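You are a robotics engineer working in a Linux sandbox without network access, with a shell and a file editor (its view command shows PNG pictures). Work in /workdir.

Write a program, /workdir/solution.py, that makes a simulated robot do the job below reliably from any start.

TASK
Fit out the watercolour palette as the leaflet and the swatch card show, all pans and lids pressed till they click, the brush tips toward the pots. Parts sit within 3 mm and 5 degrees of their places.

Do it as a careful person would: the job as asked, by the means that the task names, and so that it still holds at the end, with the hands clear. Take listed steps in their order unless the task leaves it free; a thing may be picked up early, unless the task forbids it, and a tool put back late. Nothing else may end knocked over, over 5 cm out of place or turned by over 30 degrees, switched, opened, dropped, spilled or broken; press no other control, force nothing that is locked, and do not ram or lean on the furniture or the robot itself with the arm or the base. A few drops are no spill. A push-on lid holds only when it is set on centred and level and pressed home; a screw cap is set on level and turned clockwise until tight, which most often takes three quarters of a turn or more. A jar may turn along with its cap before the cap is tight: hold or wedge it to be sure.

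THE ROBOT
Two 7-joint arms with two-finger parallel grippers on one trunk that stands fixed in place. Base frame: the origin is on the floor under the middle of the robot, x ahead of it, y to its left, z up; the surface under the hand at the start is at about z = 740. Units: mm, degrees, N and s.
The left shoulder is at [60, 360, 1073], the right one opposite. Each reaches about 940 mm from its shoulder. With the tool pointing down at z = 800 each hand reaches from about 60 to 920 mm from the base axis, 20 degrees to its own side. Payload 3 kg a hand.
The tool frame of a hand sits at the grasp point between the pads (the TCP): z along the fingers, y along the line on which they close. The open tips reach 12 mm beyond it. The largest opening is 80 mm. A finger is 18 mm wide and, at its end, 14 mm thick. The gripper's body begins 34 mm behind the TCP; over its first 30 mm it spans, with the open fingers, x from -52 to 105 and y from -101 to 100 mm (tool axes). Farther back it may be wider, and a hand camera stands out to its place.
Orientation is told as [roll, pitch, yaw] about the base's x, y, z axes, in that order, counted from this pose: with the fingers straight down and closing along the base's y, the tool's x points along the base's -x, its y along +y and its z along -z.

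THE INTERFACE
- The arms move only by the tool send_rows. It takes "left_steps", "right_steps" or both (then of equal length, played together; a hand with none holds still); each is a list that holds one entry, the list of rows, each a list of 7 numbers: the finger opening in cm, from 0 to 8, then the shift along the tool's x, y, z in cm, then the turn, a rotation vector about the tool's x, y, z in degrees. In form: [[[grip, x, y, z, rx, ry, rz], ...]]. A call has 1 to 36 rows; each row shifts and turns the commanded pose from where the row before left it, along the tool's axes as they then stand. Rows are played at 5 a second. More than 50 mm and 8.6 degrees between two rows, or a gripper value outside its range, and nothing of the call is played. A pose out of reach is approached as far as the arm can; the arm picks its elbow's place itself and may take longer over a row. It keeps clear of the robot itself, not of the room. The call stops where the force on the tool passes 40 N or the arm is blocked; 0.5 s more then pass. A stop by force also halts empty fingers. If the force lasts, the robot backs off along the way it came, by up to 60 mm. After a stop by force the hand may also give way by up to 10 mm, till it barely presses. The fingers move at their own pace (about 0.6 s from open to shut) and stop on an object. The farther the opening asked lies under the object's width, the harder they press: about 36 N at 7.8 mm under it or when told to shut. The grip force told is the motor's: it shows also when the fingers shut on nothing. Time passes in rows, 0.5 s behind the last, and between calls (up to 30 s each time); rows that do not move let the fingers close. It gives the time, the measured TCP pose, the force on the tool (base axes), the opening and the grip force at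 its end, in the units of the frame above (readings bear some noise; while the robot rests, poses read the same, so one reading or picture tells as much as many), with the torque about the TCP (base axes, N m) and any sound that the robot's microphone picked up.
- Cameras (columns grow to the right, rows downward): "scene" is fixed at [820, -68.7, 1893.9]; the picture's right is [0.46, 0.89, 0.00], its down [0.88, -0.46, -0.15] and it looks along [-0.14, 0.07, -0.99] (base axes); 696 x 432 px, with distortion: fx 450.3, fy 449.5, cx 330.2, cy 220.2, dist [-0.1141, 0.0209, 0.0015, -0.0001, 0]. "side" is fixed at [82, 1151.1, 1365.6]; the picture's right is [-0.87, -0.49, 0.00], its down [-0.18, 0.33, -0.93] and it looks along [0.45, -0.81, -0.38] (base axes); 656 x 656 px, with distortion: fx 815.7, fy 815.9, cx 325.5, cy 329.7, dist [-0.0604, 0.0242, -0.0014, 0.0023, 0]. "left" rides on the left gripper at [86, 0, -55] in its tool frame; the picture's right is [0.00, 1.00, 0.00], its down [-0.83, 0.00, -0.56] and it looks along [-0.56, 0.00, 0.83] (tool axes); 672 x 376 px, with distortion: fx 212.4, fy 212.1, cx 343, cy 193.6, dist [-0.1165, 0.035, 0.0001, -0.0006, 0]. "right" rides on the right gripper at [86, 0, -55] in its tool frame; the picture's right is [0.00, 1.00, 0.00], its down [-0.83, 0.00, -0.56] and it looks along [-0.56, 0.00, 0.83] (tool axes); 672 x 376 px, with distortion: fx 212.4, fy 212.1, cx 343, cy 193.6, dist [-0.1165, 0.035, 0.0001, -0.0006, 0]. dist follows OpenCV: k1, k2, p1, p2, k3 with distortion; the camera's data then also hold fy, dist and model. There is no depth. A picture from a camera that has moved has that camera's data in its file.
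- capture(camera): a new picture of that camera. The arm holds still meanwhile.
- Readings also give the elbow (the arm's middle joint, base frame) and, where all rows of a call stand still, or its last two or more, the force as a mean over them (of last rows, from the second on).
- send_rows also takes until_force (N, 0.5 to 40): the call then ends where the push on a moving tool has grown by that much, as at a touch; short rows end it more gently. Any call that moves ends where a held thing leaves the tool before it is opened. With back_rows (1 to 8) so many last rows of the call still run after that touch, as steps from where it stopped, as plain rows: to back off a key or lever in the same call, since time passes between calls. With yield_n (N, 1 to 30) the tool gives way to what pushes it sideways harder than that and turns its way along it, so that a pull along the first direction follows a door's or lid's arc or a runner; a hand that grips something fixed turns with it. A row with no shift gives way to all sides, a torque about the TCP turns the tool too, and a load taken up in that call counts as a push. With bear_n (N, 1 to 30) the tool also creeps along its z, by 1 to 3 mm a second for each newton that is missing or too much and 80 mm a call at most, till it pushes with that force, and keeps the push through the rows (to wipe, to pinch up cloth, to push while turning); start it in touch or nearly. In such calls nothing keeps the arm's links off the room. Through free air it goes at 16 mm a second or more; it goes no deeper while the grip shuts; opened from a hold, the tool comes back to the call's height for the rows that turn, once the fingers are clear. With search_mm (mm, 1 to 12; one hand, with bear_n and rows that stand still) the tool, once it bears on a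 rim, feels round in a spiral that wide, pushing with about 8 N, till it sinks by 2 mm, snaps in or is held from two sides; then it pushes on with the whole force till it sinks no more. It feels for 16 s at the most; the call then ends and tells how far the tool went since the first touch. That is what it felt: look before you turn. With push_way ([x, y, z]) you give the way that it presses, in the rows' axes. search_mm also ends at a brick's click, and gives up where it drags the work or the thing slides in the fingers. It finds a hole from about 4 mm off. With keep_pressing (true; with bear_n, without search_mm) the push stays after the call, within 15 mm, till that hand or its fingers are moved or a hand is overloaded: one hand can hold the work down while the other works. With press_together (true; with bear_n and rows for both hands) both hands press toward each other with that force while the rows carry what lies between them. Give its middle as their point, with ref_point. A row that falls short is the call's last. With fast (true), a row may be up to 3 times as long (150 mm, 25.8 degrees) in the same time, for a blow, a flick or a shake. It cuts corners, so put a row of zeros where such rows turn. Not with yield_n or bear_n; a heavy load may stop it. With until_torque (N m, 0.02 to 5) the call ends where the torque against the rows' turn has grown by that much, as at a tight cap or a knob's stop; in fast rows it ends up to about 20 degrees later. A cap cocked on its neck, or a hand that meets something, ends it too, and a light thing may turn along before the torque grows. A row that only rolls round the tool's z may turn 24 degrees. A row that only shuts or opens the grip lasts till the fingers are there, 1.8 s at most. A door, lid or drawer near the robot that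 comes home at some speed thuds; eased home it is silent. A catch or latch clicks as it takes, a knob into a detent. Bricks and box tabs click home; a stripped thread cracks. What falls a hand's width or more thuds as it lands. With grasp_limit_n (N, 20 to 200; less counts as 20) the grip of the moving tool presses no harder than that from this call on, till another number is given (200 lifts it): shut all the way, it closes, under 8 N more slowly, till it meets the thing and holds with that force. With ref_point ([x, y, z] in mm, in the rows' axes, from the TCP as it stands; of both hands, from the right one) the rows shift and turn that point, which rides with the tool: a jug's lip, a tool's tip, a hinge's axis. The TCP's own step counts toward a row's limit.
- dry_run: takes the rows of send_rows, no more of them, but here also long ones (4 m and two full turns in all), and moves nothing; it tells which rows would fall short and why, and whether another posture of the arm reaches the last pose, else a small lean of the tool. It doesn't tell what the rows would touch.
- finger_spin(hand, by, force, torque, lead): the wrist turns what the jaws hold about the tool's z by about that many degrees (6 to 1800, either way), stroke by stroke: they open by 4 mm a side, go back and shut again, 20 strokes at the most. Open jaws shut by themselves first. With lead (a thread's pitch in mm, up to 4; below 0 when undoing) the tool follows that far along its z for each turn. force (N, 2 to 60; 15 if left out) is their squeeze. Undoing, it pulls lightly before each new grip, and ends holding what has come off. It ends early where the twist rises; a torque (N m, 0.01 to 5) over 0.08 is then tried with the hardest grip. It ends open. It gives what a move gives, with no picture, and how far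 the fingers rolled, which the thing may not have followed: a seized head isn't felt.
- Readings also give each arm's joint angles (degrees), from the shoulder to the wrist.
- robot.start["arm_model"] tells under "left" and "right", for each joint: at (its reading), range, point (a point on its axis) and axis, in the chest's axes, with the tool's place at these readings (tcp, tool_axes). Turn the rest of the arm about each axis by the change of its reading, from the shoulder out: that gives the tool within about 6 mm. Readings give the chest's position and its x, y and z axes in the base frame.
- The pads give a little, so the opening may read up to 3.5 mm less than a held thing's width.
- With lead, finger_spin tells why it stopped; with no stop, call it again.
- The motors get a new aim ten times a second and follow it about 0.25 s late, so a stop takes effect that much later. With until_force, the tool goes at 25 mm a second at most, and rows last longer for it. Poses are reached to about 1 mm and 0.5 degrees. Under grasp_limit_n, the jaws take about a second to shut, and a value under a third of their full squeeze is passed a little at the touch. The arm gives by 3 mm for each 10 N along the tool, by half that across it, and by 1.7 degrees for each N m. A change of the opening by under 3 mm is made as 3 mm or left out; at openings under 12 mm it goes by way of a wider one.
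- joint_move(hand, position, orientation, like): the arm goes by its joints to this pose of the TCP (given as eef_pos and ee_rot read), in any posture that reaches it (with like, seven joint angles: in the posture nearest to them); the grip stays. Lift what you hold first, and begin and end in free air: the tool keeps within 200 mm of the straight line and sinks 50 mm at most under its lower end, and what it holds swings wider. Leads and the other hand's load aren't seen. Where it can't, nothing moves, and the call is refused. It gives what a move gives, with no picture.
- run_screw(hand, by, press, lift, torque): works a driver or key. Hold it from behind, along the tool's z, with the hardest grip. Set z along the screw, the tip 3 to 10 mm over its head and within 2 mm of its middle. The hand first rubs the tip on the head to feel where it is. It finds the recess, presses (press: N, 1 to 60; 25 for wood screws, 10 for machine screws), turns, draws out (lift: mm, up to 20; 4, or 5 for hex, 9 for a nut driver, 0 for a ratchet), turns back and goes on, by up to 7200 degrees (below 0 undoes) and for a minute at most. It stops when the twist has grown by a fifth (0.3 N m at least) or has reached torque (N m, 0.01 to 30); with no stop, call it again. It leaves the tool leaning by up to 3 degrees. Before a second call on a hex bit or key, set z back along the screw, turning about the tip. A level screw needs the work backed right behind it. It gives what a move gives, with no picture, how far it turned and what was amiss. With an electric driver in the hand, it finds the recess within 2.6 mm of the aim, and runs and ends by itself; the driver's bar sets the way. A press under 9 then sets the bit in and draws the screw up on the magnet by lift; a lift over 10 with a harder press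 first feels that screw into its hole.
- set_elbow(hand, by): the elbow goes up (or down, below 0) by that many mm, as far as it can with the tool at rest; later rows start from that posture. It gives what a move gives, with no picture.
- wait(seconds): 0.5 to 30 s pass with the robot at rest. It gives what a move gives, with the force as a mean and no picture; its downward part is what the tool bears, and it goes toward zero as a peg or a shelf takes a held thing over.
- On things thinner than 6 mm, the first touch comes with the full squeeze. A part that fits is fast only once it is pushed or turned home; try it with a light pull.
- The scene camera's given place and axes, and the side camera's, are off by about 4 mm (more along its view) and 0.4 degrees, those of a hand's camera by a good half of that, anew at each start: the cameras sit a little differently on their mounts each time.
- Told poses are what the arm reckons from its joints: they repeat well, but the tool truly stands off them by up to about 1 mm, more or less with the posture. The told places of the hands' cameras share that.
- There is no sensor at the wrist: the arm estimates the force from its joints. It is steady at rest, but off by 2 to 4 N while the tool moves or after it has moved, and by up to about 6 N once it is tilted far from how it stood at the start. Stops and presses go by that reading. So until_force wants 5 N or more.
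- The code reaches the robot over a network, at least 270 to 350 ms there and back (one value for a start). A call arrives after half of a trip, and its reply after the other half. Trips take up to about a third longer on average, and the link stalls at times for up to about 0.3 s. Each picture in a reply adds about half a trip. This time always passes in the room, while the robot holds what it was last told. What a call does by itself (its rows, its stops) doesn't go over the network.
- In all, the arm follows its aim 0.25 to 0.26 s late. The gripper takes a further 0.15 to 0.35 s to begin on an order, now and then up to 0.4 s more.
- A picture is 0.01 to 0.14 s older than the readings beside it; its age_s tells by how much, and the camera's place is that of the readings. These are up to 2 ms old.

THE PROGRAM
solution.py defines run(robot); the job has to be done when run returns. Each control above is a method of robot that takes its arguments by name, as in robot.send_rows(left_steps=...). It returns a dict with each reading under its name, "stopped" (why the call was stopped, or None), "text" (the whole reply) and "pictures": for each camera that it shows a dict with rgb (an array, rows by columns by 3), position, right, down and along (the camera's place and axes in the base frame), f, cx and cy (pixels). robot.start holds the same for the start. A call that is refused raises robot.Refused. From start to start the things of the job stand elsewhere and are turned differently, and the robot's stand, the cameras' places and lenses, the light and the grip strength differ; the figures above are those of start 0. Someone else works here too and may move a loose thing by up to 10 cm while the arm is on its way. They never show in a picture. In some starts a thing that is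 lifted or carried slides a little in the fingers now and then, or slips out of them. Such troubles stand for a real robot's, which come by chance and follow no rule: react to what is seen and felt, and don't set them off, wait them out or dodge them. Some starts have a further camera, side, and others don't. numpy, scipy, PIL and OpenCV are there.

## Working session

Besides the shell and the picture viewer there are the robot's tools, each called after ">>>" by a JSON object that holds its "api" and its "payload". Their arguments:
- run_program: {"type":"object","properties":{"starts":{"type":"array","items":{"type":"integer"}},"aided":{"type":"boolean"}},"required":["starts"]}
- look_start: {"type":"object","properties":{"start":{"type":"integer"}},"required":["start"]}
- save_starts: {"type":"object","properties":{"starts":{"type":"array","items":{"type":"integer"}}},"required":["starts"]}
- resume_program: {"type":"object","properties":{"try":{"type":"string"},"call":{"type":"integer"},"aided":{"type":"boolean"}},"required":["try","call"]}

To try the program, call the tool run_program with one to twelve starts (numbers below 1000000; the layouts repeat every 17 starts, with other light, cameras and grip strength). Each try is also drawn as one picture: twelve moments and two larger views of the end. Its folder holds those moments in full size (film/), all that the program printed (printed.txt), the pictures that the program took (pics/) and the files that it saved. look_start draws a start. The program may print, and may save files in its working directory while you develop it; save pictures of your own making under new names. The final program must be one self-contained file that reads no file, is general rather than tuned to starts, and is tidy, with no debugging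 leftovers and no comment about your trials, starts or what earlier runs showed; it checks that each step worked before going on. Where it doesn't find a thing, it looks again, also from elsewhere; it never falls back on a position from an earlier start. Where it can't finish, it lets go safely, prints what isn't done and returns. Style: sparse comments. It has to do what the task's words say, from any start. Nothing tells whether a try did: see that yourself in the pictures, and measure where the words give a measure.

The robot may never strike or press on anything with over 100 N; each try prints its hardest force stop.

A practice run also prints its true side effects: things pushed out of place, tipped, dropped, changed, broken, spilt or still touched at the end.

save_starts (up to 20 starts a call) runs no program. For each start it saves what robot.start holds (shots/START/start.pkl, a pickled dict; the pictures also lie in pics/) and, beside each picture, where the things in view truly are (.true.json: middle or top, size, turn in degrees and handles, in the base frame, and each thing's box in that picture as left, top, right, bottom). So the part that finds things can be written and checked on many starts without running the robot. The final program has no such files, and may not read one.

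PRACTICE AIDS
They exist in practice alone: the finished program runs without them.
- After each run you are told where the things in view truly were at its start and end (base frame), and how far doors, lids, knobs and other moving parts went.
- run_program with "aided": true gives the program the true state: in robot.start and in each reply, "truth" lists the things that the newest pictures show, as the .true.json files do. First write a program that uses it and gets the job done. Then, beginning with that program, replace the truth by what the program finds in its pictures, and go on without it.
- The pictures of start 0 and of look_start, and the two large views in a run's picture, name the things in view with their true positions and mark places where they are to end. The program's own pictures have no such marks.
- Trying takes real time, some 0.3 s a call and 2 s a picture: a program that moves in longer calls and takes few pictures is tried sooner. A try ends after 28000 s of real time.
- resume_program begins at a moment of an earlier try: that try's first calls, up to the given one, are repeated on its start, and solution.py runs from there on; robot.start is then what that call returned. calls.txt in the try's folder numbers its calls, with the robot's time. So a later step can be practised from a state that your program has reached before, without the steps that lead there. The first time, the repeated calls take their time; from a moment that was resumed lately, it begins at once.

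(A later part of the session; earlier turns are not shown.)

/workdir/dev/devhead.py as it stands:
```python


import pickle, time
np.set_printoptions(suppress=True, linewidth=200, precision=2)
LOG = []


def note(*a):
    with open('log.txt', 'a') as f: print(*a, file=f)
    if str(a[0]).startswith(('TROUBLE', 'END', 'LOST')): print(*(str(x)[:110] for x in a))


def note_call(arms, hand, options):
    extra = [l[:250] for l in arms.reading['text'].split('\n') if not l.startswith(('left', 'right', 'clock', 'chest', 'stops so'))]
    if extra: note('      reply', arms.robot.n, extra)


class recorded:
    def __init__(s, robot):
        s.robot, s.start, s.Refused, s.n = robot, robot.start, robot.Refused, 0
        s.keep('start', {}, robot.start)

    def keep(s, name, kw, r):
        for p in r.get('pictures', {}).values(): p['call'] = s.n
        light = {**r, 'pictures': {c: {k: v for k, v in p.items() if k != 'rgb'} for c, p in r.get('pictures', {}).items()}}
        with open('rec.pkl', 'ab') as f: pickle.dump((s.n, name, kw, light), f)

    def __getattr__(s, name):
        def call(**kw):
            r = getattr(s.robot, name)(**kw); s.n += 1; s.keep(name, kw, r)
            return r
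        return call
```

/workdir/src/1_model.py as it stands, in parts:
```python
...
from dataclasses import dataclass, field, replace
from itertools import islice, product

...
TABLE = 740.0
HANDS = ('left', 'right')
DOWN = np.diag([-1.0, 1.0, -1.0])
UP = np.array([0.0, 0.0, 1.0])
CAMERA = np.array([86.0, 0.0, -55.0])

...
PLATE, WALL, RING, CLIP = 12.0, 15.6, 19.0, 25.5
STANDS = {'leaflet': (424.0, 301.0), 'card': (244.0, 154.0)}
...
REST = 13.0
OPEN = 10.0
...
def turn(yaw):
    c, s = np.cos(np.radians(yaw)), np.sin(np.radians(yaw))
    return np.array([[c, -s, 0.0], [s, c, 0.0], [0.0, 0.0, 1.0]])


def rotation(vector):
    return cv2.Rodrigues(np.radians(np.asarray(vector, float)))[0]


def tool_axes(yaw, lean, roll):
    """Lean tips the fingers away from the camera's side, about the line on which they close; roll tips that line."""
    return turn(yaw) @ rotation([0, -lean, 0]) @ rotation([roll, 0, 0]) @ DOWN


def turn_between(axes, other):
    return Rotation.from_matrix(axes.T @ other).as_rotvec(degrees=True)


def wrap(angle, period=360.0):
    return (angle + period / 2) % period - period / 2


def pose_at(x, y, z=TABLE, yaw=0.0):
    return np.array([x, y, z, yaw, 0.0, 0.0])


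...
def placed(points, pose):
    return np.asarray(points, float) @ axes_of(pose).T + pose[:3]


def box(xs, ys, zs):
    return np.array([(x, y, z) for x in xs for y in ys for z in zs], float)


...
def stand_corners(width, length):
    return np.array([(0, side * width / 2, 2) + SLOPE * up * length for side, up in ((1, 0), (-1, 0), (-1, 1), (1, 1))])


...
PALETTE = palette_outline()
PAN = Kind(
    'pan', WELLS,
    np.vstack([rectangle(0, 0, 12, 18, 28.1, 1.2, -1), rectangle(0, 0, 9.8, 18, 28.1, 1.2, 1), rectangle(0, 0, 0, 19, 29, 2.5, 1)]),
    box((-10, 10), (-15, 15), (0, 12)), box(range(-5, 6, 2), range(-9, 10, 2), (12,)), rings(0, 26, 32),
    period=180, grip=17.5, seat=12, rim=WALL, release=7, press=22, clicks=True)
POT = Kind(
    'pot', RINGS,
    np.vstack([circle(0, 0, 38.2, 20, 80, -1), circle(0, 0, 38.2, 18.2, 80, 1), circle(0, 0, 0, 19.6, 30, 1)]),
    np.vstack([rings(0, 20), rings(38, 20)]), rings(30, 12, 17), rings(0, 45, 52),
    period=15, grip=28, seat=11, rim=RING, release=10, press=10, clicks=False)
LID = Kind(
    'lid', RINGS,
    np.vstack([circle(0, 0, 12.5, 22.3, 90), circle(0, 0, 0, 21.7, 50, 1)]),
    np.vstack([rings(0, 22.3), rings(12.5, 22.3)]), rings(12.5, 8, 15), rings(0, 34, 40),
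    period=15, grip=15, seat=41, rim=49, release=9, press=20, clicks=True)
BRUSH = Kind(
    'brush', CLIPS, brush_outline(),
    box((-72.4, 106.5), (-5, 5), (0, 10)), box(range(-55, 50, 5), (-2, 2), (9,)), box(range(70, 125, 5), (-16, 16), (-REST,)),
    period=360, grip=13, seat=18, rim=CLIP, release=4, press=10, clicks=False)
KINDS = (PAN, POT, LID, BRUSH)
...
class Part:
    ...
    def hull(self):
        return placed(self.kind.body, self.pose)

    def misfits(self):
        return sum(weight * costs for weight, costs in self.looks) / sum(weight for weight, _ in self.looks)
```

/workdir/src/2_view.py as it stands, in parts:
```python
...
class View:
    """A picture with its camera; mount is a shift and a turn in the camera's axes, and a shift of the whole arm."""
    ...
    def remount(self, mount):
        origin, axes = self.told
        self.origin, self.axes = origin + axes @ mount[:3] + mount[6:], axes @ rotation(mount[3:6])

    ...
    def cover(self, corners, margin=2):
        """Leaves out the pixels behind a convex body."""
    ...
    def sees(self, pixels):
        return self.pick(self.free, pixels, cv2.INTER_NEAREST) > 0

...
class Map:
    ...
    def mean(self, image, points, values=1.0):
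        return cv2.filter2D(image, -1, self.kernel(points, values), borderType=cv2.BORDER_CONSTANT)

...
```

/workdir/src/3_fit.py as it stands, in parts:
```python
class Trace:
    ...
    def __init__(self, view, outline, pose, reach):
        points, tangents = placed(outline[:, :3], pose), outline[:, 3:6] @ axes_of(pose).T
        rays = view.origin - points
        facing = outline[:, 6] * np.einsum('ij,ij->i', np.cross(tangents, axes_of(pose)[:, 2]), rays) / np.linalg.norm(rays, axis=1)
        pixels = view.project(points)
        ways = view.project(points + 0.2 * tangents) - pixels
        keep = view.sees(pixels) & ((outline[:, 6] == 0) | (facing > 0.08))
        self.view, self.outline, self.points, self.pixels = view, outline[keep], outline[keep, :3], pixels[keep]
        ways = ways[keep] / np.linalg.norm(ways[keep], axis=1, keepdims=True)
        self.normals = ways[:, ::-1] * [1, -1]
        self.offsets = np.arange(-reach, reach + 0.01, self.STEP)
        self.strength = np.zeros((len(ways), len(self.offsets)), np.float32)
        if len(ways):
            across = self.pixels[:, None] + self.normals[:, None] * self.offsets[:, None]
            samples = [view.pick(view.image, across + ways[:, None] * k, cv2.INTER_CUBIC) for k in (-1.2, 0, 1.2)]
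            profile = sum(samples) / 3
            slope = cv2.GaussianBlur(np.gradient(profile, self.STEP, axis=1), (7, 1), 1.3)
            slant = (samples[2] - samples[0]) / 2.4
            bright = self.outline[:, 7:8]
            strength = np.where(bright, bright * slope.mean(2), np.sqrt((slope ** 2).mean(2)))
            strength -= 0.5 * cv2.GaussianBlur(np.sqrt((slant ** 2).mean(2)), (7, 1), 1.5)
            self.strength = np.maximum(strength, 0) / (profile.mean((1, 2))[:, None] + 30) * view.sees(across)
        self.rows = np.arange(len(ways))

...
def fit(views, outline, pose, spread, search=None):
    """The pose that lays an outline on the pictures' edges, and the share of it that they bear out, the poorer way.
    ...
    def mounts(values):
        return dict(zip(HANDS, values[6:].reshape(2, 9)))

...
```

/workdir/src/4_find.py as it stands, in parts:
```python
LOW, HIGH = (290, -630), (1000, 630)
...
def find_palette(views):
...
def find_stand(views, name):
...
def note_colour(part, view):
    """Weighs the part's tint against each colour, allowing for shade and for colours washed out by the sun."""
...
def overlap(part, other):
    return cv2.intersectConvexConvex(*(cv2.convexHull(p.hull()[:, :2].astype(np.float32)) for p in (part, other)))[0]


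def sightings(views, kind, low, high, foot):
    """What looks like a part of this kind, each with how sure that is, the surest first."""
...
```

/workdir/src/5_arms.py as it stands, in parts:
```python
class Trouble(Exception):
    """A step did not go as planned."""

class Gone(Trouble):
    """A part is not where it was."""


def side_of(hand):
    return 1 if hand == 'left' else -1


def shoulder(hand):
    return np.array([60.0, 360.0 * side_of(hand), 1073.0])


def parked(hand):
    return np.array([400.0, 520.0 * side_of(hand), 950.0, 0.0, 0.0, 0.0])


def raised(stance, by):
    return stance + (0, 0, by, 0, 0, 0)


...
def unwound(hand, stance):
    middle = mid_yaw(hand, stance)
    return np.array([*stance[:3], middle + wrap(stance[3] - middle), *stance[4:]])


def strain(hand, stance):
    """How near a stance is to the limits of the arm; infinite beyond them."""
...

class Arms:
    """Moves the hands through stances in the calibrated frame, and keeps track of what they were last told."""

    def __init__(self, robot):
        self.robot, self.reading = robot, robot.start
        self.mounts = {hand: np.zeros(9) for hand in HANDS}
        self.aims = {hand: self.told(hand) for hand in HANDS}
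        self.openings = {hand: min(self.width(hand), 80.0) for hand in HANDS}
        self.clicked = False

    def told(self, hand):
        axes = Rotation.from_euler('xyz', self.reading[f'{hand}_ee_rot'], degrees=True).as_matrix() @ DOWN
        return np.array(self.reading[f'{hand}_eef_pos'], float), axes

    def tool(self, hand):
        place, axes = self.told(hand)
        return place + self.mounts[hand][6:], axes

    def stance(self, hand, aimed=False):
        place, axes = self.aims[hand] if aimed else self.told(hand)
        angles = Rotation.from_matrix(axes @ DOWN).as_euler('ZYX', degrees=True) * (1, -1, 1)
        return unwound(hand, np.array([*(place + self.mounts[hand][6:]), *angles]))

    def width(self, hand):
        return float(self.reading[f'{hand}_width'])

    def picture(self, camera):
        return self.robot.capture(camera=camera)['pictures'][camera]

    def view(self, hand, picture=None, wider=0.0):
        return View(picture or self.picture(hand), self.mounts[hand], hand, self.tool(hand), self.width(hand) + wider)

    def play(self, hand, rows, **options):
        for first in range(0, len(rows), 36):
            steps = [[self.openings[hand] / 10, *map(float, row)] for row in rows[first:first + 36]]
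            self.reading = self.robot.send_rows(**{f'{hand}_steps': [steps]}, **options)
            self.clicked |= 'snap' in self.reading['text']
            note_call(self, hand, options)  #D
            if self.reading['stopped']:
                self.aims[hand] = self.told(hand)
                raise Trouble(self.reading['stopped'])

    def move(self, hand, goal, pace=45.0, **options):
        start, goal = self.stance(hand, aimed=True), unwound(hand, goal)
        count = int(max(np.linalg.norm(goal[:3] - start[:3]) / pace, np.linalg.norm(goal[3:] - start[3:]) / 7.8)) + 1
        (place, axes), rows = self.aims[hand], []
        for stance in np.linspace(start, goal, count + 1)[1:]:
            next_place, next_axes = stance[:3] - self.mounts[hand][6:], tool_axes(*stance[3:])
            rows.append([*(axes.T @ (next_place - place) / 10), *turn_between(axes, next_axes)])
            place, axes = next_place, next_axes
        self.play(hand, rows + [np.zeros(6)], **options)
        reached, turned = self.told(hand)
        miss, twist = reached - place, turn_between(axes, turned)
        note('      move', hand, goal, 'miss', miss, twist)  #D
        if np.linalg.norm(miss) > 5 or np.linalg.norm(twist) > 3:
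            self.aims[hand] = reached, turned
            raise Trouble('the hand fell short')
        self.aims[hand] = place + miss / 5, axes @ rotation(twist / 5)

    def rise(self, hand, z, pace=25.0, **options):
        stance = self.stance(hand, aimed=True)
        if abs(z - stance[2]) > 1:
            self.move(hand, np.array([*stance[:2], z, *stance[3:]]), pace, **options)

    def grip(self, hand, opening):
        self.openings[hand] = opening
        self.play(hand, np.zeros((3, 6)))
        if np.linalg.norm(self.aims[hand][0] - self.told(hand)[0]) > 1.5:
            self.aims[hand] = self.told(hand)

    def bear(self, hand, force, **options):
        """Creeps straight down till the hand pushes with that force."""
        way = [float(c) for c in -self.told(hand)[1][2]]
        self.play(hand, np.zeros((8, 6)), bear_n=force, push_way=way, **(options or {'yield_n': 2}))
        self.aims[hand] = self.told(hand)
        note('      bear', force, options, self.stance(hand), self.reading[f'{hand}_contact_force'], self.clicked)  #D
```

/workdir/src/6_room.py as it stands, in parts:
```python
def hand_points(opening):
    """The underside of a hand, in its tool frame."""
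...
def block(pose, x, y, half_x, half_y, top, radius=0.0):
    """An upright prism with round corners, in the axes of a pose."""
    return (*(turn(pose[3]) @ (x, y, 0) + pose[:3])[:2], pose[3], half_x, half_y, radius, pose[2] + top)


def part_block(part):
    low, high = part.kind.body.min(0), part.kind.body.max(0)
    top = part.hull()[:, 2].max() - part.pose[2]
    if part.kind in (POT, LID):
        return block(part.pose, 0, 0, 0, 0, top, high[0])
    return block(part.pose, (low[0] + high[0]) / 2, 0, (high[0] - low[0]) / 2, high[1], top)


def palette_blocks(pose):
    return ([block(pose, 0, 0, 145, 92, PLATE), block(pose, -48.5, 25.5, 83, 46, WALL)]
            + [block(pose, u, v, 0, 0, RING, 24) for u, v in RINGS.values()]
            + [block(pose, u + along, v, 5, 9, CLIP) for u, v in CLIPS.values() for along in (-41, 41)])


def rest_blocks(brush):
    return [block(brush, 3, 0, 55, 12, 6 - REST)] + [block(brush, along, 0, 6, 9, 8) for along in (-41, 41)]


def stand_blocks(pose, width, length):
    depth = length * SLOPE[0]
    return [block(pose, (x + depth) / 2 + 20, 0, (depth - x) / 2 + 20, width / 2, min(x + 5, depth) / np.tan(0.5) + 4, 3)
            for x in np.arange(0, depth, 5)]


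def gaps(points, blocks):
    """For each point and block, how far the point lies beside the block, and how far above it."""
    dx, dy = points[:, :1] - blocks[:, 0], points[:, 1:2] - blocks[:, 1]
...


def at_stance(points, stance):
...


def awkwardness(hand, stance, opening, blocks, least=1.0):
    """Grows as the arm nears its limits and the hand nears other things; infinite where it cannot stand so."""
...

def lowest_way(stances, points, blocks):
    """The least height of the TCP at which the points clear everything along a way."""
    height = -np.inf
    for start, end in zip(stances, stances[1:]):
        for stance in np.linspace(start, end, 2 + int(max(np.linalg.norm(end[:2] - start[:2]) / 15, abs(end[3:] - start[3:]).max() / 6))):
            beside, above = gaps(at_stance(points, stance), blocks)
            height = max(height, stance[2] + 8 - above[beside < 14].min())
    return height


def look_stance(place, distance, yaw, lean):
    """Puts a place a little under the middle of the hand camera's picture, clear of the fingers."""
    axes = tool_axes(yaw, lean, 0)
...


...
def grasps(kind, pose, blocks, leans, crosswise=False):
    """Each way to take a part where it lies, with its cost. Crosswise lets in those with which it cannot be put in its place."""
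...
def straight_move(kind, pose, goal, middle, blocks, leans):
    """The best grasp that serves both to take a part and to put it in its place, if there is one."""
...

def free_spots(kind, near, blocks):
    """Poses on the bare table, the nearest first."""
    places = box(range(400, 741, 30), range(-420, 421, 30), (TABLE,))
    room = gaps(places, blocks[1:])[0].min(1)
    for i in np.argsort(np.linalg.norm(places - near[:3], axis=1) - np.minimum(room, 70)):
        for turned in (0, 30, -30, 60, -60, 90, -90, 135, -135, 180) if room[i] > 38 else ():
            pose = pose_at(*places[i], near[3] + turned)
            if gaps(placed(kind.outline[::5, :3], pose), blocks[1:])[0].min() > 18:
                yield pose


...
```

View /workdir/v/a.png

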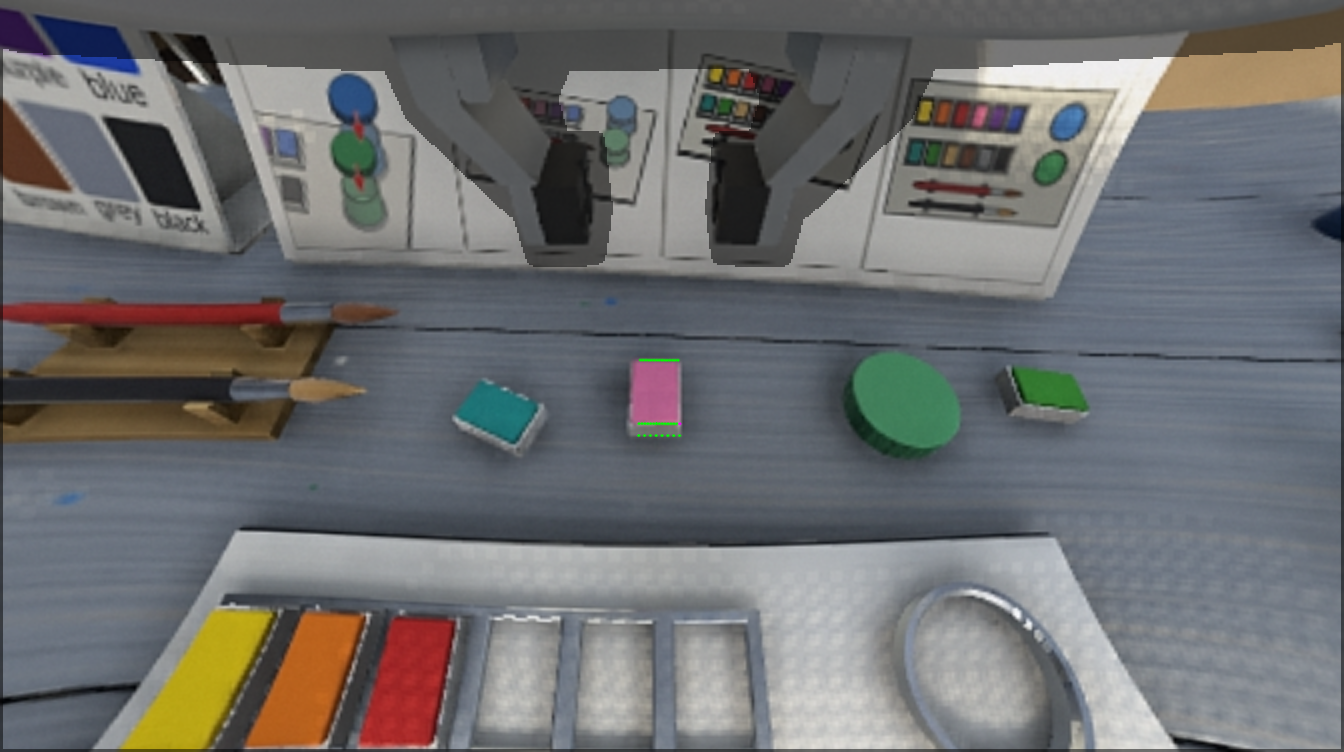

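```bash
cd /workdir; python - <<'E'
import re
def sub(f,a,b):
    s=open(f).read(); assert s.count(a)==1,(f,a,s.count(a)); open(f,'w').write(s.replace(a,b))
sub('src/3_fit.py',"keep = view.sees(pixels) & ((outline[:, 6] == 0) | (facing > 0.08))","keep = view.sees(pixels) & (facing >= 0)")
sub('src/1_model.py',"CAMERA = np.array([86.0, 0.0, -55.0])","CAMERA = np.array([85.6, 0.0, -54.55])")
sub('src/1_model.py',"grip=17.5, seat=12, rim=WALL, release=7","grip=18.2, seat=12, rim=WALL, release=5")
sub('src/1_model.py',"from itertools import islice, product","from itertools import chain, islice, product")
sub('src/6_room.py','''def lowest_way(stances, points, blocks):
    """The least height of the TCP at which the points clear everything along a way."""
    height = -np.inf
    for start, end in zip(stances, stances[1:]):
        for stance in np.linspace(start, end, 2 + int(max(np.linalg.norm(end[:2] - start[:2]) / 15, abs(end[3:] - start[3:]).max() / 6))):
            beside, above = gaps(at_stance(points, stance), blocks)
            height = max(height, stance[2] + 8 - above[beside < 14].min())
    return height
''','''def drawn_in(hand, stance, radius):
    out = stance[:2] - shoulder(hand)[:2]
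    return np.array([*(shoulder(hand)[:2] + out * min(1, radius / np.linalg.norm(out))), *stance[2:]])


def best_way(hand, start, goal, points, blocks):
    """The stances of a level way from over start to over goal, in reach and just high enough for the points to clear everything."""
    ways = []
    for radius, detour in ((np.inf, 0), (680, 20), (600, 30), (520, 40)):
        corners = [start, drawn_in(hand, start, radius), drawn_in(hand, goal, radius), goal]
        counts = [2 + int(max(np.linalg.norm(step[:2]) / 15, abs(step[3:]).max() / 6)) for step in np.diff(corners, axis=0)]
        stances = np.vstack([np.linspace(a, b, count) for a, b, count in zip(corners, corners[1:], counts)])
        height = goal[2]
        for stance in stances:
            beside, above = gaps(at_stance(points, stance), blocks)
            height = max(height, stance[2] + 8 - above[beside < 14].min())
        stances[:, 2] = height
        beyond = sum(strain(hand, stance) == np.inf for stance in stances)
        ways.append((height + detour + 100 * beyond, [raised(corner, height - corner[2]) for corner in corners]))
    return min(ways, key=lambda way: way[0])[1]
''')
s=open('src/6_room.py').read()
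s=s[:s.index('def free_spots')]+'''def free_spots(kind, grasp, near, blocks):
    """Poses on the bare table in which this grasp can leave a part, the nearest first."""
    places = box(range(400, 741, 30), range(-420, 421, 30), (TABLE,))
    room = gaps(places, blocks[1:])[0].min(1)
    for i in np.argsort(np.linalg.norm(places - near[:3], axis=1) - np.minimum(room, 70)):
        for turned in (0, 30, -30, 60, -60, 90, -90, 135, -135, 180) if room[i] > 38 else ():
            pose = pose_at(*places[i], near[3] + turned)
            if (gaps(placed(kind.outline[::5, :3], pose), blocks[1:])[0].min() > 18
                    and awkwardness(grasp.hand, replace(grasp, roll=0).stance(kind, pose), grasp.width + OPEN, blocks) < 5):
                yield pose


def plan_move(kind, pose, goal, middle, blocks):
    """A grasp that brings a part to its place, or else to a spot from which another grasp does."""
    for leans in ((0, 10, -10, 20) if kind is BRUSH else (0,), (10, 20)):
        grasp = straight_move(kind, pose, goal, middle, blocks, leans)
        if grasp:
            return grasp
        for _, grasp in grasps(kind, pose, blocks, (0, 10, 20, -10, -20, -35), crosswise=True)[:4]:
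            for spot in islice(free_spots(kind, grasp, np.array([*(pose[:3] + goal[:3]) / 2, pose[3]]), blocks), 150):
                if straight_move(kind, spot, goal, middle, blocks, leans):
                    return replace(grasp, goal=spot)
    return None

'''
open('src/6_room.py','w').write(s)

s=open('src/5_arms.py').read()
s=s.replace('''class Gone(Trouble):
    """A part is not where it was."""


''','')
s=s[:s.index('class Arms:')]+'''class Arms:
    """Moves the hands through stances in the calibrated frame, and keeps track of what they were last told."""

    def __init__(self, robot):
        self.robot, self.reading = robot, robot.start
        self.mounts = {hand: np.zeros(9) for hand in HANDS}
        self.slack = {hand: np.zeros(3) for hand in HANDS}
        self.aims = {hand: self.told(hand) for hand in HANDS}
        self.openings = {hand: min(self.width(hand), 80.0) for hand in HANDS}
        self.clicked = False

    def told(self, hand):
        axes = Rotation.from_euler('xyz', self.reading[f'{hand}_ee_rot'], degrees=True).as_matrix() @ DOWN
        return self.reading[f'{hand}_eef_pos'] + self.slack[hand], axes

    def tool(self, hand):
        place, axes = self.told(hand)
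        return place + self.mounts[hand][6:], axes

    def stance(self, hand, aimed=False):
        place, axes = self.aims[hand] if aimed else self.told(hand)
        angles = Rotation.from_matrix(axes @ DOWN).as_euler('ZYX', degrees=True) * (1, -1, 1)
        return unwound(hand, np.array([*(place + self.mounts[hand][6:]), *angles]))

    def width(self, hand):
        return float(self.reading[f'{hand}_width'])

    def picture(self, camera):
        return self.robot.capture(camera=camera)['pictures'][camera]

    def view(self, hand, picture=None):
        """The camera's told place is steadier than the tool's, so the tool's is taken from it."""
        picture = picture or self.picture(hand)
        place, axes = self.told(hand)
        self.slack[hand] = self.slack[hand] + picture['position'] - axes @ CAMERA - place
        note('      slack', hand, picture.get('call'), self.slack[hand], 'aim off', self.told(hand)[0] - self.aims[hand][0])  #D
        self.aims[hand] = self.told(hand)
        return View(picture, self.mounts[hand], hand, self.tool(hand), self.width(hand))

    def play(self, hand, rows, **options):
        for first in range(0, len(rows), 36):
            steps = [[self.openings[hand] / 10, *map(float, row)] for row in rows[first:first + 36]]
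            try:
                self.reading = self.robot.send_rows(**{f'{hand}_steps': [steps]}, **options)
            except self.robot.Refused as refusal:
                raise Trouble(str(refusal)) from None
            heard = ' '.join(line for line in self.reading['text'].split('\\n') if line.startswith('heard'))
            self.clicked = 'snap' in heard or self.clicked and 'pop' not in heard
            note_call(self, hand, options)  #D
            stopped = self.reading['stopped']
            if stopped:
                self.aims[hand] = self.told(hand)
                if 'search_mm' not in options or 'left the tool' in stopped:
                    raise Trouble(stopped)

    def move(self, hand, goal, pace=45.0, **options):
        goal = unwound(hand, goal)
        for _ in range(2):
            start = self.stance(hand, aimed=True)
            count = int(max(np.linalg.norm(goal[:3] - start[:3]) / pace, np.linalg.norm(goal[3:] - start[3:]) / 7.8)) + 1
            (place, axes), rows = self.aims[hand], []
            for stance in np.linspace(start, goal, count + 1)[1:]:
                next_place, next_axes = stance[:3] - self.mounts[hand][6:], tool_axes(*stance[3:])
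                rows.append([*(axes.T @ (next_place - place) / 10), *turn_between(axes, next_axes)])
                place, axes = next_place, next_axes
            self.play(hand, rows + [np.zeros(6)], **options)
            reached, turned = self.aims[hand] = self.told(hand)
            miss, twist = reached - place, turn_between(axes, turned)
            note('      move', hand, goal, 'miss', miss, twist)  #D
            if np.linalg.norm(miss) < 4 and np.linalg.norm(twist) < 3:
                self.aims[hand] = place + miss / 3, axes @ rotation(twist / 3)
                return
        raise Trouble('the hand fell short')

    def reach(self, hand, goal, pace=45.0):
        if np.abs(unwound(hand, goal) - self.stance(hand, aimed=True)).max() > 1:
            self.move(hand, goal, pace)

    def rise(self, hand, z, pace=25.0):
        stance = self.stance(hand, aimed=True)
        self.reach(hand, raised(stance, z - stance[2]), pace)

    def grip(self, hand, opening):
        self.openings[hand] = opening
        self.play(hand, np.zeros((3, 6)))
        if np.linalg.norm(self.aims[hand][0] - self.told(hand)[0]) > 1.5:
            self.aims[hand] = self.told(hand)

    def bear(self, hand, force, **options):
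        """Creeps straight down, or eases up, till the hand pushes with that force."""
        way = [float(c) for c in -self.told(hand)[1][2]]
        self.play(hand, np.zeros((8, 6)), bear_n=force, push_way=way, **(options or {'yield_n': 2}))
        self.aims[hand] = self.told(hand)
        note('      bear', force, options, self.stance(hand), self.reading[f'{hand}_contact_force'], self.clicked)  #D

'''
open('src/5_arms.py','w').write(s)
E
cat > src/7_bench.py <<'E'

class Bench:
    """What is known of the table, and the ways to learn more."""

    def __init__(self, robot):
        self.arms = Arms(robot)
        self.palette, self.stands, self.parts = None, [], []
        self.fixtures = [block(pose_at(0, 0), 0, 0, 5000, 5000, 0)]
        self.palette_moved, self.leads = False, []

    def blocks(self, *but):
        palette = [] if self.palette is None else palette_blocks(self.palette)
        return np.array(self.fixtures + palette + [part_block(p) for p in self.parts if p not in but])

    def blocks_in_flight(self, *but):
        """Allows for a pot anywhere, as things get moved."""
        return np.vstack([self.blocks(*but), block(pose_at(0, 0), 0, 0, 5000, 5000, POT.height)])

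    def travel(self, hand, goal, load=None):
        """Goes up, over and down; load is the part in the hand. The other hand gets out of the way first."""
        for other in HANDS:
            if other != hand and np.linalg.norm(self.arms.stance(other) - parked(other)) > 20:
                self.fly(other, parked(other))
        self.fly(hand, goal, load)

    def fly(self, hand, goal, load=None):
        arms = self.arms
        start, goal = arms.stance(hand, aimed=True), unwound(hand, goal)
        points = hand_points(max(arms.openings[hand], arms.width(hand)))
        if load:
            place, axes = arms.tool(hand)
            points = np.vstack([points, (placed(load.kind.outline[::4, :3] * (1, 1, 0), load.pose) - place) @ axes])
        way = best_way(hand, start, goal, points, self.blocks_in_flight(load))
        if way[0][2] > start[2]:
            arms.reach(hand, way[0], 25)
        for corner, before in zip(way[1:], way):
            if np.abs(corner - before).max() > 1:
                arms.move(hand, corner, 35 if load else 48)
        arms.reach(hand, goal, 25)

    def look_at(self, place, distance, yaw, hands=HANDS):
        """A view of a place from as steeply above, and from as near to that yaw, as a hand can get."""
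        blocks, options = self.blocks_in_flight(), []
        for hand, turned, lean, farther in product(hands, range(-150, 181, 30), (-20, -5, 10, 25), (0, 50)):
            stance = look_stance(np.array([*place[:2], TABLE + 12]), distance + farther, yaw + turned, lean)
            cost = awkwardness(hand, stance, 80, blocks, 10) + abs(turned) / 30 + lean / 5 + farther / 20
            options.append((cost + abs(place[1] - self.arms.stance(hand)[1]) / 300, hand, stance))
        cost, hand, stance = min(options, key=lambda o: o[0])
        if cost == np.inf:
            return []
        self.travel(hand, stance)
        return [self.arms.view(hand)]

    def look_round(self, place, distance):
        return [view for yaw in (-60, 60) for view in self.look_at(place, distance, yaw)]

    def survey(self):
        arms = self.arms
        first = [arms.view(hand, arms.robot.start['pictures'][hand]) for hand in HANDS]
        views = []
        for hand in HANDS:
            arms.openings[hand] = 80.0
            for x, y in ((480, 130), (630, 130), (630, 390), (480, 390)):
                self.travel(hand, np.array([x, y * side_of(hand), 920, 0, -15, 0]))
                views.append(arms.view(hand))
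        self.fly(hand, parked(hand))
        scene = View(arms.picture('scene'), np.zeros(9))
        self.palette, share = find_palette(views)
        note('palette', self.palette, share)  #D
        if share < 0.2:
            raise Trouble('the palette is not to be seen')
        self.calibrate(views, first)
        for name, size in STANDS.items():
            pose, share = find_stand([scene] + first + views, name)
            note(name, pose, share)  #D
            if share < 0.25:
                raise Trouble(f'the {name} is not to be seen')
            self.stands.append(placed(stand_corners(*size), pose))
            self.fixtures += stand_blocks(pose, *size)
            self.hide([scene] + first + views, palette=False)
        for hand in HANDS:
            for yaw in (70, -90, -170):
                views += self.look_at(self.palette, 200, yaw * side_of(hand), (hand,))
        self.calibrate(views)
        for y in (-460, -240, -20, 200, 420):
            views += self.look_at((790, y), 240, 90 if y < 0 else -90)
        self.take_in(views, LOW, HIGH)

    def calibrate(self, views, others=()):
        self.palette, self.arms.mounts = calibrate(views, self.palette, self.arms.mounts)
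        for view in (*views, *others):
            view.remount(self.arms.mounts[view.hand])
        note('calibrated', self.palette, *self.arms.mounts.values())  #D

    def home(self, part, palette=None):
        palette = self.palette if palette is None else palette
        return pose_at(*placed((*part.kind.places[part.colour], part.kind.seat), palette), palette[3])

    def refit_palette(self, views, search=None):
        """Returns its pose in these views, with the height and tilt that take up their errors."""
        pose, share = fit(views, PALETTE, self.palette, (2, 2, 1, 1, 0.1, 0.1), search)
        note('    palette', [v.call for v in views], pose, round(share, 2))  #D
        self.palette_moved = share < 0.25
        if self.palette_moved:
            raise Trouble('the palette is not where it was')
        self.palette = pose_at(*pose[:2], TABLE, pose[3])
        for part in self.parts:
            if part.done:
                part.pose = self.home(part)
        return pose

    def locate_palette(self):
        views = self.look_round(self.palette, 260)
        pose, share = find_palette(views)
        note('palette again', pose, share)  #D
        if share > 0.2:
            self.palette = pose_at(*pose[:3], self.palette[3] + wrap(pose[3] - self.palette[3], 180))
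        self.refit_palette(views, (3, 3, 1))

    def hide(self, views, palette=True):
        for view in views:
            for corners in self.stands + palette * [placed(box((-145, 145), (-92, 92), (0, PLATE)), self.palette)]:
                view.cover(corners)

    def of_kind(self, kind):
        return [part for part in self.parts if part.kind is kind]

    def find(self, kind, colour):
        return next((part for part in self.of_kind(kind) if part.colour == colour), None)

    def lacking(self, kind):
        return len(kind.places) - len(self.of_kind(kind))

    def take_in(self, views, low, high):
        """Adds the parts that are lacking from what these views show of a piece of the table."""
        self.hide(views)
        for kind in (BRUSH, POT, LID, PAN):
            found = sightings(views, kind, low, high, TABLE + REST * (kind is BRUSH)) if self.lacking(kind) else []
            for sureness, part in found:
                clash = any(overlap(part, other) > 20 for other in self.parts)
                if not clash and sureness > 0.45: note('  seen', kind.name, part.pose[:4], round(float(sureness), 2), part.dbg, self.lacking(kind))  #D
                if not clash and self.lacking(kind) and sureness > 0.3 and (sureness > 0.85 or self.inspect(part)):
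                    self.parts.append(part)
            self.assign(kind)
        brushes = [part.pose for part in self.of_kind(BRUSH) if not part.done]
        for pose in brushes + [np.array([*np.mean(brushes, 0)[:3], *brushes[0][3:]])] if brushes else ():
            self.fixtures += rest_blocks(pose)

    def confirm(self, part, views, search=None):
        """Fits a part anew; tells whether the pictures bear it out."""
        turning = 0 if part.kind in (POT, LID) else 4
        pose, share = fit(views, part.kind.outline, part.pose, (2, 2, 0, turning, 0, 0), search and (search, search, turning))
        note('    confirm', part.name, [v.call for v in views], pose[:4], 'moved', (pose - part.pose)[:4], round(share, 2))  #D
        if share < 0.3:
            return False
        part.pose = pose
        return True

    def inspect(self, part):
        """Two close looks from different sides."""
        part.inspected = True
        views = self.look_round(part.pose, 150)
        there = bool(views) and self.confirm(part, views, 4)
        for view in views if there else ():
            note_colour(part, view)
        return there

    def assign(self, kind):
        """Gives the loose parts of a kind the colours that fit best all in all; returns the table of misfits."""
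        parts = [part for part in self.of_kind(kind) if not part.done]
        taken = [part.colour for part in self.of_kind(kind) if part.done]
        costs = np.array([part.misfits() for part in parts]).reshape(len(parts), len(kind.places)) + [1e3 * (c in taken) for c in kind.places]
        for i, j in zip(*linear_sum_assignment(costs)):
            parts[i].colour = list(kind.places)[j]
        return parts, costs

    def settle_colours(self, kind):
        """Looks closely at each part whose colour could be swapped for another's at little cost."""
        while True:
            parts, costs = self.assign(kind)
            rows, columns = linear_sum_assignment(costs)
            doubts = []
            for i, j in zip(rows, columns):
                barred = costs.copy()
                barred[i, j] = 1e3
                doubts.append(barred[linear_sum_assignment(barred)].sum() - costs[rows, columns].sum())
            if min(doubts, default=9) < 4: note('  colours', [(p.colour, round(float(c), 1), round(float(d), 1)) for p, c, d in zip(parts, costs[rows, columns], doubts) if d < 4])  #D
            unsure = [part for part, margin in zip(parts, doubts) if margin < 3 and not part.inspected]
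            if not unsure:
                return
            if not self.inspect(unsure[0]):
                self.lose(unsure[0], 'is not where it was')

    def lose(self, part, how):
        self.parts.remove(part)
        self.leads.append(part.pose[:2])
        raise Trouble(f'the {part.name} {how}')

    def search(self):
        """Looks for the parts that are lacking, round where they were last and then all over the table."""
        if self.leads or self.palette_moved:
            self.locate_palette()
        while self.leads:
            place = self.leads.pop()
            self.take_in(self.look_round(place, 240), np.maximum(place - 230, LOW), np.minimum(place + 230, HIGH))
        for yaw in (60, -60):
            if any(map(self.lacking, KINDS)):
                places = [(x, y) for y in (-450, -150, 150, 450) for x in (420, 610, 800)]
                self.take_in([view for place in places for view in self.look_at(place, 230, yaw)], LOW, HIGH)

E
cat > src/8_job.py <<'E'

class Job(Bench):
    """Brings the parts to their places."""

    def __init__(self, robot):
        super().__init__(robot)
        self.held = self.grasp = self.offset = self.origin = None

    def pick(self, part, grasp):
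        arms, hand, kind, colour = self.arms, grasp.hand, part.kind, part.colour
        self.travel(hand, raised(grasp.stance(kind, part.pose), 85))
        views = [arms.view(hand)]
        if not self.confirm(part, views, 5):
            self.lose(part, 'is not where it was')
        note_colour(part, views[0])
        self.assign(kind)
        if part.colour != colour:
            raise Trouble(f'the {colour} {kind.name} is of another colour')
        stance = grasp.stance(kind, part.pose)
        arms.grip(hand, grasp.width + OPEN)
        arms.move(hand, raised(stance, TABLE + POT.height + 20 - stance[2]))
        arms.move(hand, stance, 10, until_force=12)
        views.append(arms.view(hand))
        if not self.confirm(part, views):
            self.lose(part, 'is not where it was')
        stance = unwound(hand, grasp.stance(kind, part.pose))
        if np.abs((stance - arms.stance(hand))[:4] / (1.5, 1.5, 0.5, 2)).max() > 1:
            arms.move(hand, stance)
        self.held, self.grasp, self.origin = part, grasp, part.pose
        place, axes = arms.tool(hand)
        self.offset = (part.pose[:3] + UP * kind.height / 2 - place) @ axes * (1, 0, 1)
        self.grasp_firmly()
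        note('    gripped', arms.width(hand), arms.reading[f'{hand}_finger_force'], 'offset', self.offset)  #D
        arms.view(hand)  #D

    def grasp_firmly(self):
        arms, hand, part = self.arms, self.grasp.hand, self.held
        arms.grip(hand, 0)
        if abs(arms.width(hand) - self.grasp.width + 1) > 2.5:
            part.pose, self.held = self.held_pose(), None
            if arms.width(hand) > 3:
                arms.grip(hand, min(arms.width(hand) + 8, 80))
            self.lose(part, 'is not in the hand')

    def held_pose(self):
        place, axes = self.arms.tool(self.grasp.hand)
        foot = place + axes @ self.offset - UP * self.held.kind.height / 2
        return pose_at(*foot, self.arms.stance(self.grasp.hand)[3] - self.grasp.turn)

    def holding_at(self, pose, foot):
        """The stance in which the held part stands over a pose, with its foot at that height."""
        angles = pose[3] + self.grasp.turn, self.grasp.lean, 0.0
        middle = np.array([*pose[:2], foot + self.held.kind.height / 2])
        return np.array([*(middle - tool_axes(*angles) @ self.offset), *angles])

    def carry(self, pose, foot):
        self.held.pose = self.held_pose()
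        self.travel(self.grasp.hand, self.holding_at(pose, foot), self.held)

    def look_past(self):
        """A view of the palette past the held part, and how far that lies from where it was gripped."""
        hand, part = self.grasp.hand, self.held
        view = self.arms.view(hand)
        part.pose = self.held_pose()
        pose, share = fit([view], part.kind.outline, part.pose, (1.5, 1.5, 0, 0, 0, 0), (4, 4, 0))
        shift = (pose[:3] - part.pose[:3]) @ self.arms.tool(hand)[1]
        note('    in hand', view.call, shift, round(share, 2))  #D
        for other in self.parts:
            view.cover(other.hull())
        return view, shift

    def aim(self, views):
        """Where the held part is to go, by these views."""
        part = self.held
        goal = self.home(part, self.refit_palette(views, (4, 4, 1) if len(views) == 1 else None))
        goal[3] += part.kind.period * round(wrap(self.grasp.goal[3] - goal[3]) / part.kind.period)
        return goal

    def seat(self):
        """Lowers the held part into its place."""
        arms, hand, kind = self.arms, self.grasp.hand, self.held.kind
        self.carry(self.grasp.goal, TABLE + max(47, kind.rim + 22))
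        first, shift = self.look_past()
        if abs(shift[0]) > 2.5:
            raise Trouble(f'the {self.held.name} has slid in the fingers')
        views, floor = [first], TABLE + kind.seat
        for _ in range(2):
            arms.move(hand, self.holding_at(self.aim(views), TABLE + kind.rim + 3), 15)
            views = [first, self.look_past()[0]]
            goal = self.aim(views)
            arms.move(hand, self.holding_at(goal, TABLE + kind.rim + 1.5), 15)
            arms.clicked = False
            arms.bear(hand, 7)
            note('    first', self.held.name, 'off', (self.held_pose() - goal)[:3] @ turn(arms.stance(hand)[3]), round(self.held_pose()[2] - floor, 2))  #D
            if self.held_pose()[2] > floor + 1.8:
                arms.bear(hand, 10, search_mm=3)
                note('    searched', (self.held_pose() - goal)[:3] @ turn(arms.stance(hand)[3]), round(self.held_pose()[2] - floor, 2))  #D
            if self.held_pose()[2] < floor + 1.8:
                return
            arms.bear(hand, 1)
            arms.rise(hand, self.holding_at(goal, TABLE + kind.rim + 6)[2])
        raise Trouble(f'the {self.held.name} does not go in')

    def put_in(self):
        arms, hand, part, kind = self.arms, self.grasp.hand, self.held, self.held.kind
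        self.seat()
        if not arms.clicked:
            arms.bear(hand, kind.press)
        note('    pressed', part.name, arms.clicked, round(self.held_pose()[2] - TABLE - kind.seat, 2))  #D
        try:
            self.let_go(kind.release)
        finally:
            part.done = arms.clicked
        if kind.clicks and not arms.clicked:
            self.press(part)
        part.done = arms.clicked or not kind.clicks
        arms.rise(hand, arms.stance(hand)[2] + 30)  #D
        self.review([arms.view(hand)], [part])  #D

    def press(self, part):
        """Presses a part home with the shut fingertips."""
        arms, hand = self.arms, self.grasp.hand
        stance = self.grasp.stance(part.kind, part.pose)
        stance[2] = part.pose[2] + part.kind.height + 18
        arms.grip(hand, 0)
        arms.move(hand, stance)
        for force in (20, 30):
            if not arms.clicked:
                arms.bear(hand, force)
        arms.bear(hand, 1)
        arms.rise(hand, stance[2] + 25)

    def let_go(self, wider):
        arms, hand, part = self.arms, self.grasp.hand, self.held
        arms.bear(hand, 1)
        part.pose, self.held = self.held_pose(), None
        arms.grip(hand, self.grasp.width + wider)
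        arms.rise(hand, part.pose[2] + part.kind.height + 35, 15)

    def set_down(self, spots):
        """Leaves the held part on the first of these spots that turns out to be free."""
        arms, hand, part = self.arms, self.grasp.hand, self.held
        for spot in spots:
            self.carry(spot, TABLE + 47)
            arms.move(hand, self.holding_at(spot, spot[2] + 8), 10, until_force=12)
            arms.bear(hand, 6)
            if self.held_pose()[2] < spot[2] + 8:
                self.let_go(OPEN)
                part.pose[2] = spot[2]
                return
            arms.bear(hand, 1)
        raise Trouble(f'there is no room for the {part.name}')

    def free_hand(self):
        part = self.held
        self.grasp_firmly()
        origin, self.origin = self.origin, None
        spots = islice(free_spots(part.kind, self.grasp, self.held_pose(), self.blocks(part)), 0, 90, 30)
        self.set_down(chain([] if origin is None else [origin], spots))

    def step(self, part):
        """One move of a part toward its place."""
        beneath = self.find(POT, part.colour) if part.kind is LID else None
        grasp = plan_move(part.kind, part.pose, self.home(part), self.palette[:3], self.blocks(part, beneath))
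        note('STEP', part.name, self.arms.reading['clock'], grasp and (grasp.hand, grasp.turn, grasp.lean, grasp.roll, grasp.goal[:4]))  #D
        if grasp is None:
            raise Trouble(f'there is no way to take the {part.name}')
        self.pick(part, grasp)
        if grasp.goal[2] > TABLE:
            self.put_in()
        else:
            self.set_down([grasp.goal])

    def bring(self, kind, colour):
        for _ in range(10):
            try:
                if self.held:
                    self.free_hand()
                self.search()
                self.settle_colours(kind)
                part = self.find(kind, colour)
                if part is None or part.done:
                    return
                self.step(part)
            except Trouble as trouble:
                note('TROUBLE', self.arms.robot.n, trouble)  #D
                print(f'{colour} {kind.name}: {trouble}')

    def review(self, views, parts):
        palette = fit(views, PALETTE, self.palette, (2, 2, 1, 1, 0.1, 0.1))[0]
        for part in parts:
            home = self.home(part, palette) - part.kind.clicks * np.eye(6)[2]
            pose, share = fit(views, part.kind.outline, home, (2, 2, 0, 1, 0, 0), (4, 4, 0))
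            note('    review', part.name, [v.call for v in views], (pose - home)[:3] @ turn(home[3]), round((pose - home)[3], 2), round(share, 2))  #D

    def fit_out(self):
        self.survey()
        for kind in KINDS:
            for colour in kind.places:
                self.bring(kind, colour)
        self.review(self.look_round(self.palette, 190), [part for part in self.parts if part.done])
        for hand in HANDS:
            self.fly(hand, parked(hand))


def run(robot):
    robot = recorded(robot)  #D
    job = Job(robot)
    job.fit_out()
    note('END', [p.name for p in job.parts if not p.done], len(job.parts), job.arms.reading['clock'])  #D
E
sed -i "s/if str(a\[0\]).startswith(('TROUBLE', 'END', 'LOST'))/if str(a[0]).startswith(('END',))/" dev/devhead.py
./build.sh; cat dev/plan.py; time python dev/plan.py | tail -20
```

```text
exec(open('/workdir/dev/t.py').read())
T=pickle.load(open('dev/truth.pkl','rb')); S=pickle.load(open('dev/stands.pkl','rb'))
K={k.name:k for k in KINDS}
for n in range(17):
    pal=pose_at(*T[n]['palette'][:2],TABLE,T[n]['palette'][3]); parts={}
    for name,t in T[n].items():
        if name!='palette':
            c,k=name.split(); P=pose_at(*t[:2],TABLE,t[3] if k in('pan','brush') else 0)
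            if k=='brush': P[:3]=placed((-17,0,13),P)
            parts[name]=Part(K[k],P,c)
    fixed=[block(pose_at(0,0),0,0,5000,5000,0)]+palette_blocks(pal)+sum((stand_blocks(S[n][k],*STANDS[k]) for k in STANDS),[])+sum((rest_blocks(p.pose) for p in parts.values() if p.kind is BRUSH),[])
    out=[]; t0=time.time()
    for kind in KINDS:
        for c,(u,v) in kind.places.items():
            p=parts[f'{c} {kind.name}']; goal=pose_at(*placed((u,v,kind.seat),pal),pal[3])
            B=np.array(fixed+[part_block(q) for q in parts.values() if q is not p and not (kind is LID and q.name==c+' pot')])
            for step in range(3):
                g=plan_move(kind,p.pose,goal,pal[:3],B)
                if g is None: out.append(p.name+' NONE'); break
                final=g.goal[2]>TABLE+1
                if not final or g.lean or g.roll: out.append('%s %s t%d l%d r%d→%s'%(p.name,g.hand[0],g.turn,g.lean,g.roll,'home' if final else np.round(g.goal[:2]).astype(int)))
                p.pose=g.goal
                if final: break
    print(n,'%.0fs'%(time.time()-t0),'; '.join(out))
0 0s blue pot r t0 l10 r0→[ 730 -240]; red brush l t0 l0 r16→home
1 0s yellow pan r t90 l0 r0→[490 -60]; purple pan l t0 l-20 r0→[670 210]
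2 1s red pan r t0 l0 r0→[ 580 -180]; purple pan l t180 l10 r0→[700 210]; blue pan r t180 l20 r0→[ 730 -210]; beige pan r t0 l-10 r0→[ 730 -210]
3 0s red pan r t0 l10 r0→[610  90]; green pot r t0 l10 r0→[ 730 -300]
4 0s yellow pan r t90 l0 r0→[ 610 -180]
5 1s pink pan l t90 l-20 r0→[ 730 -120]; beige pan r t90 l20 r0→[ 730 -150]; brown pan l t270 l20 r0→[730 150]; blue pot r t30 l20 r0→[ 580 -120]
6 0s orange pan l t0 l10 r0→[610 150]; blue pan r t180 l10 r0→[ 730 -210]; grey pan l t180 l-20 r0→[730 150]; black pan r t270 l10 r0→[ 730 -150]; blue pot r t0 l10 r0→[ 730 -210]
7 0s red brush l t180 l-10 r-16→home
8 0s green pan l t90 l20 r0→[640   0]; grey pan l t90 l0 r0→[640  30]; red brush l t0 l0 r16→home
9 0s purple pan l t90 l0 r0→[700  60]; brown pan l t270 l20 r0→[640 240]; red brush l t0 l0 r16→home
10 0s beige pan r t270 l0 r0→[ 730 -240]; grey pan l t270 l10 r0→[700  30]; blue pot r t0 l20 r0→[ 670 -270]
11 1s red pan r t180 l20 r0→[550 -60]; blue pan r t90 l-10 r0→[ 730 -210]; grey pan l t180 l-20 r0→[610 210]
12 0s green pan r t90 l0 r0→[ 520 -150]
13 1s brown pan l t0 l10 r0→[700  90]; green lid r t45 l20 r0→[ 640 -150]
14 0s yellow pan r t270 l10 r0→[ 550 -180]; orange pan l t90 l0 r0→[550 210]
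15 0s green pot r t0 l20 r0→[ 730 -300]; red brush l t0 l0 r16→home
16 0s yellow pan r t90 l0 r0→[700  90]; purple pan l t180 l10 r0→[730  90]
real	0m8.692s
user	0m7.353s
sys	0m0.713s
```

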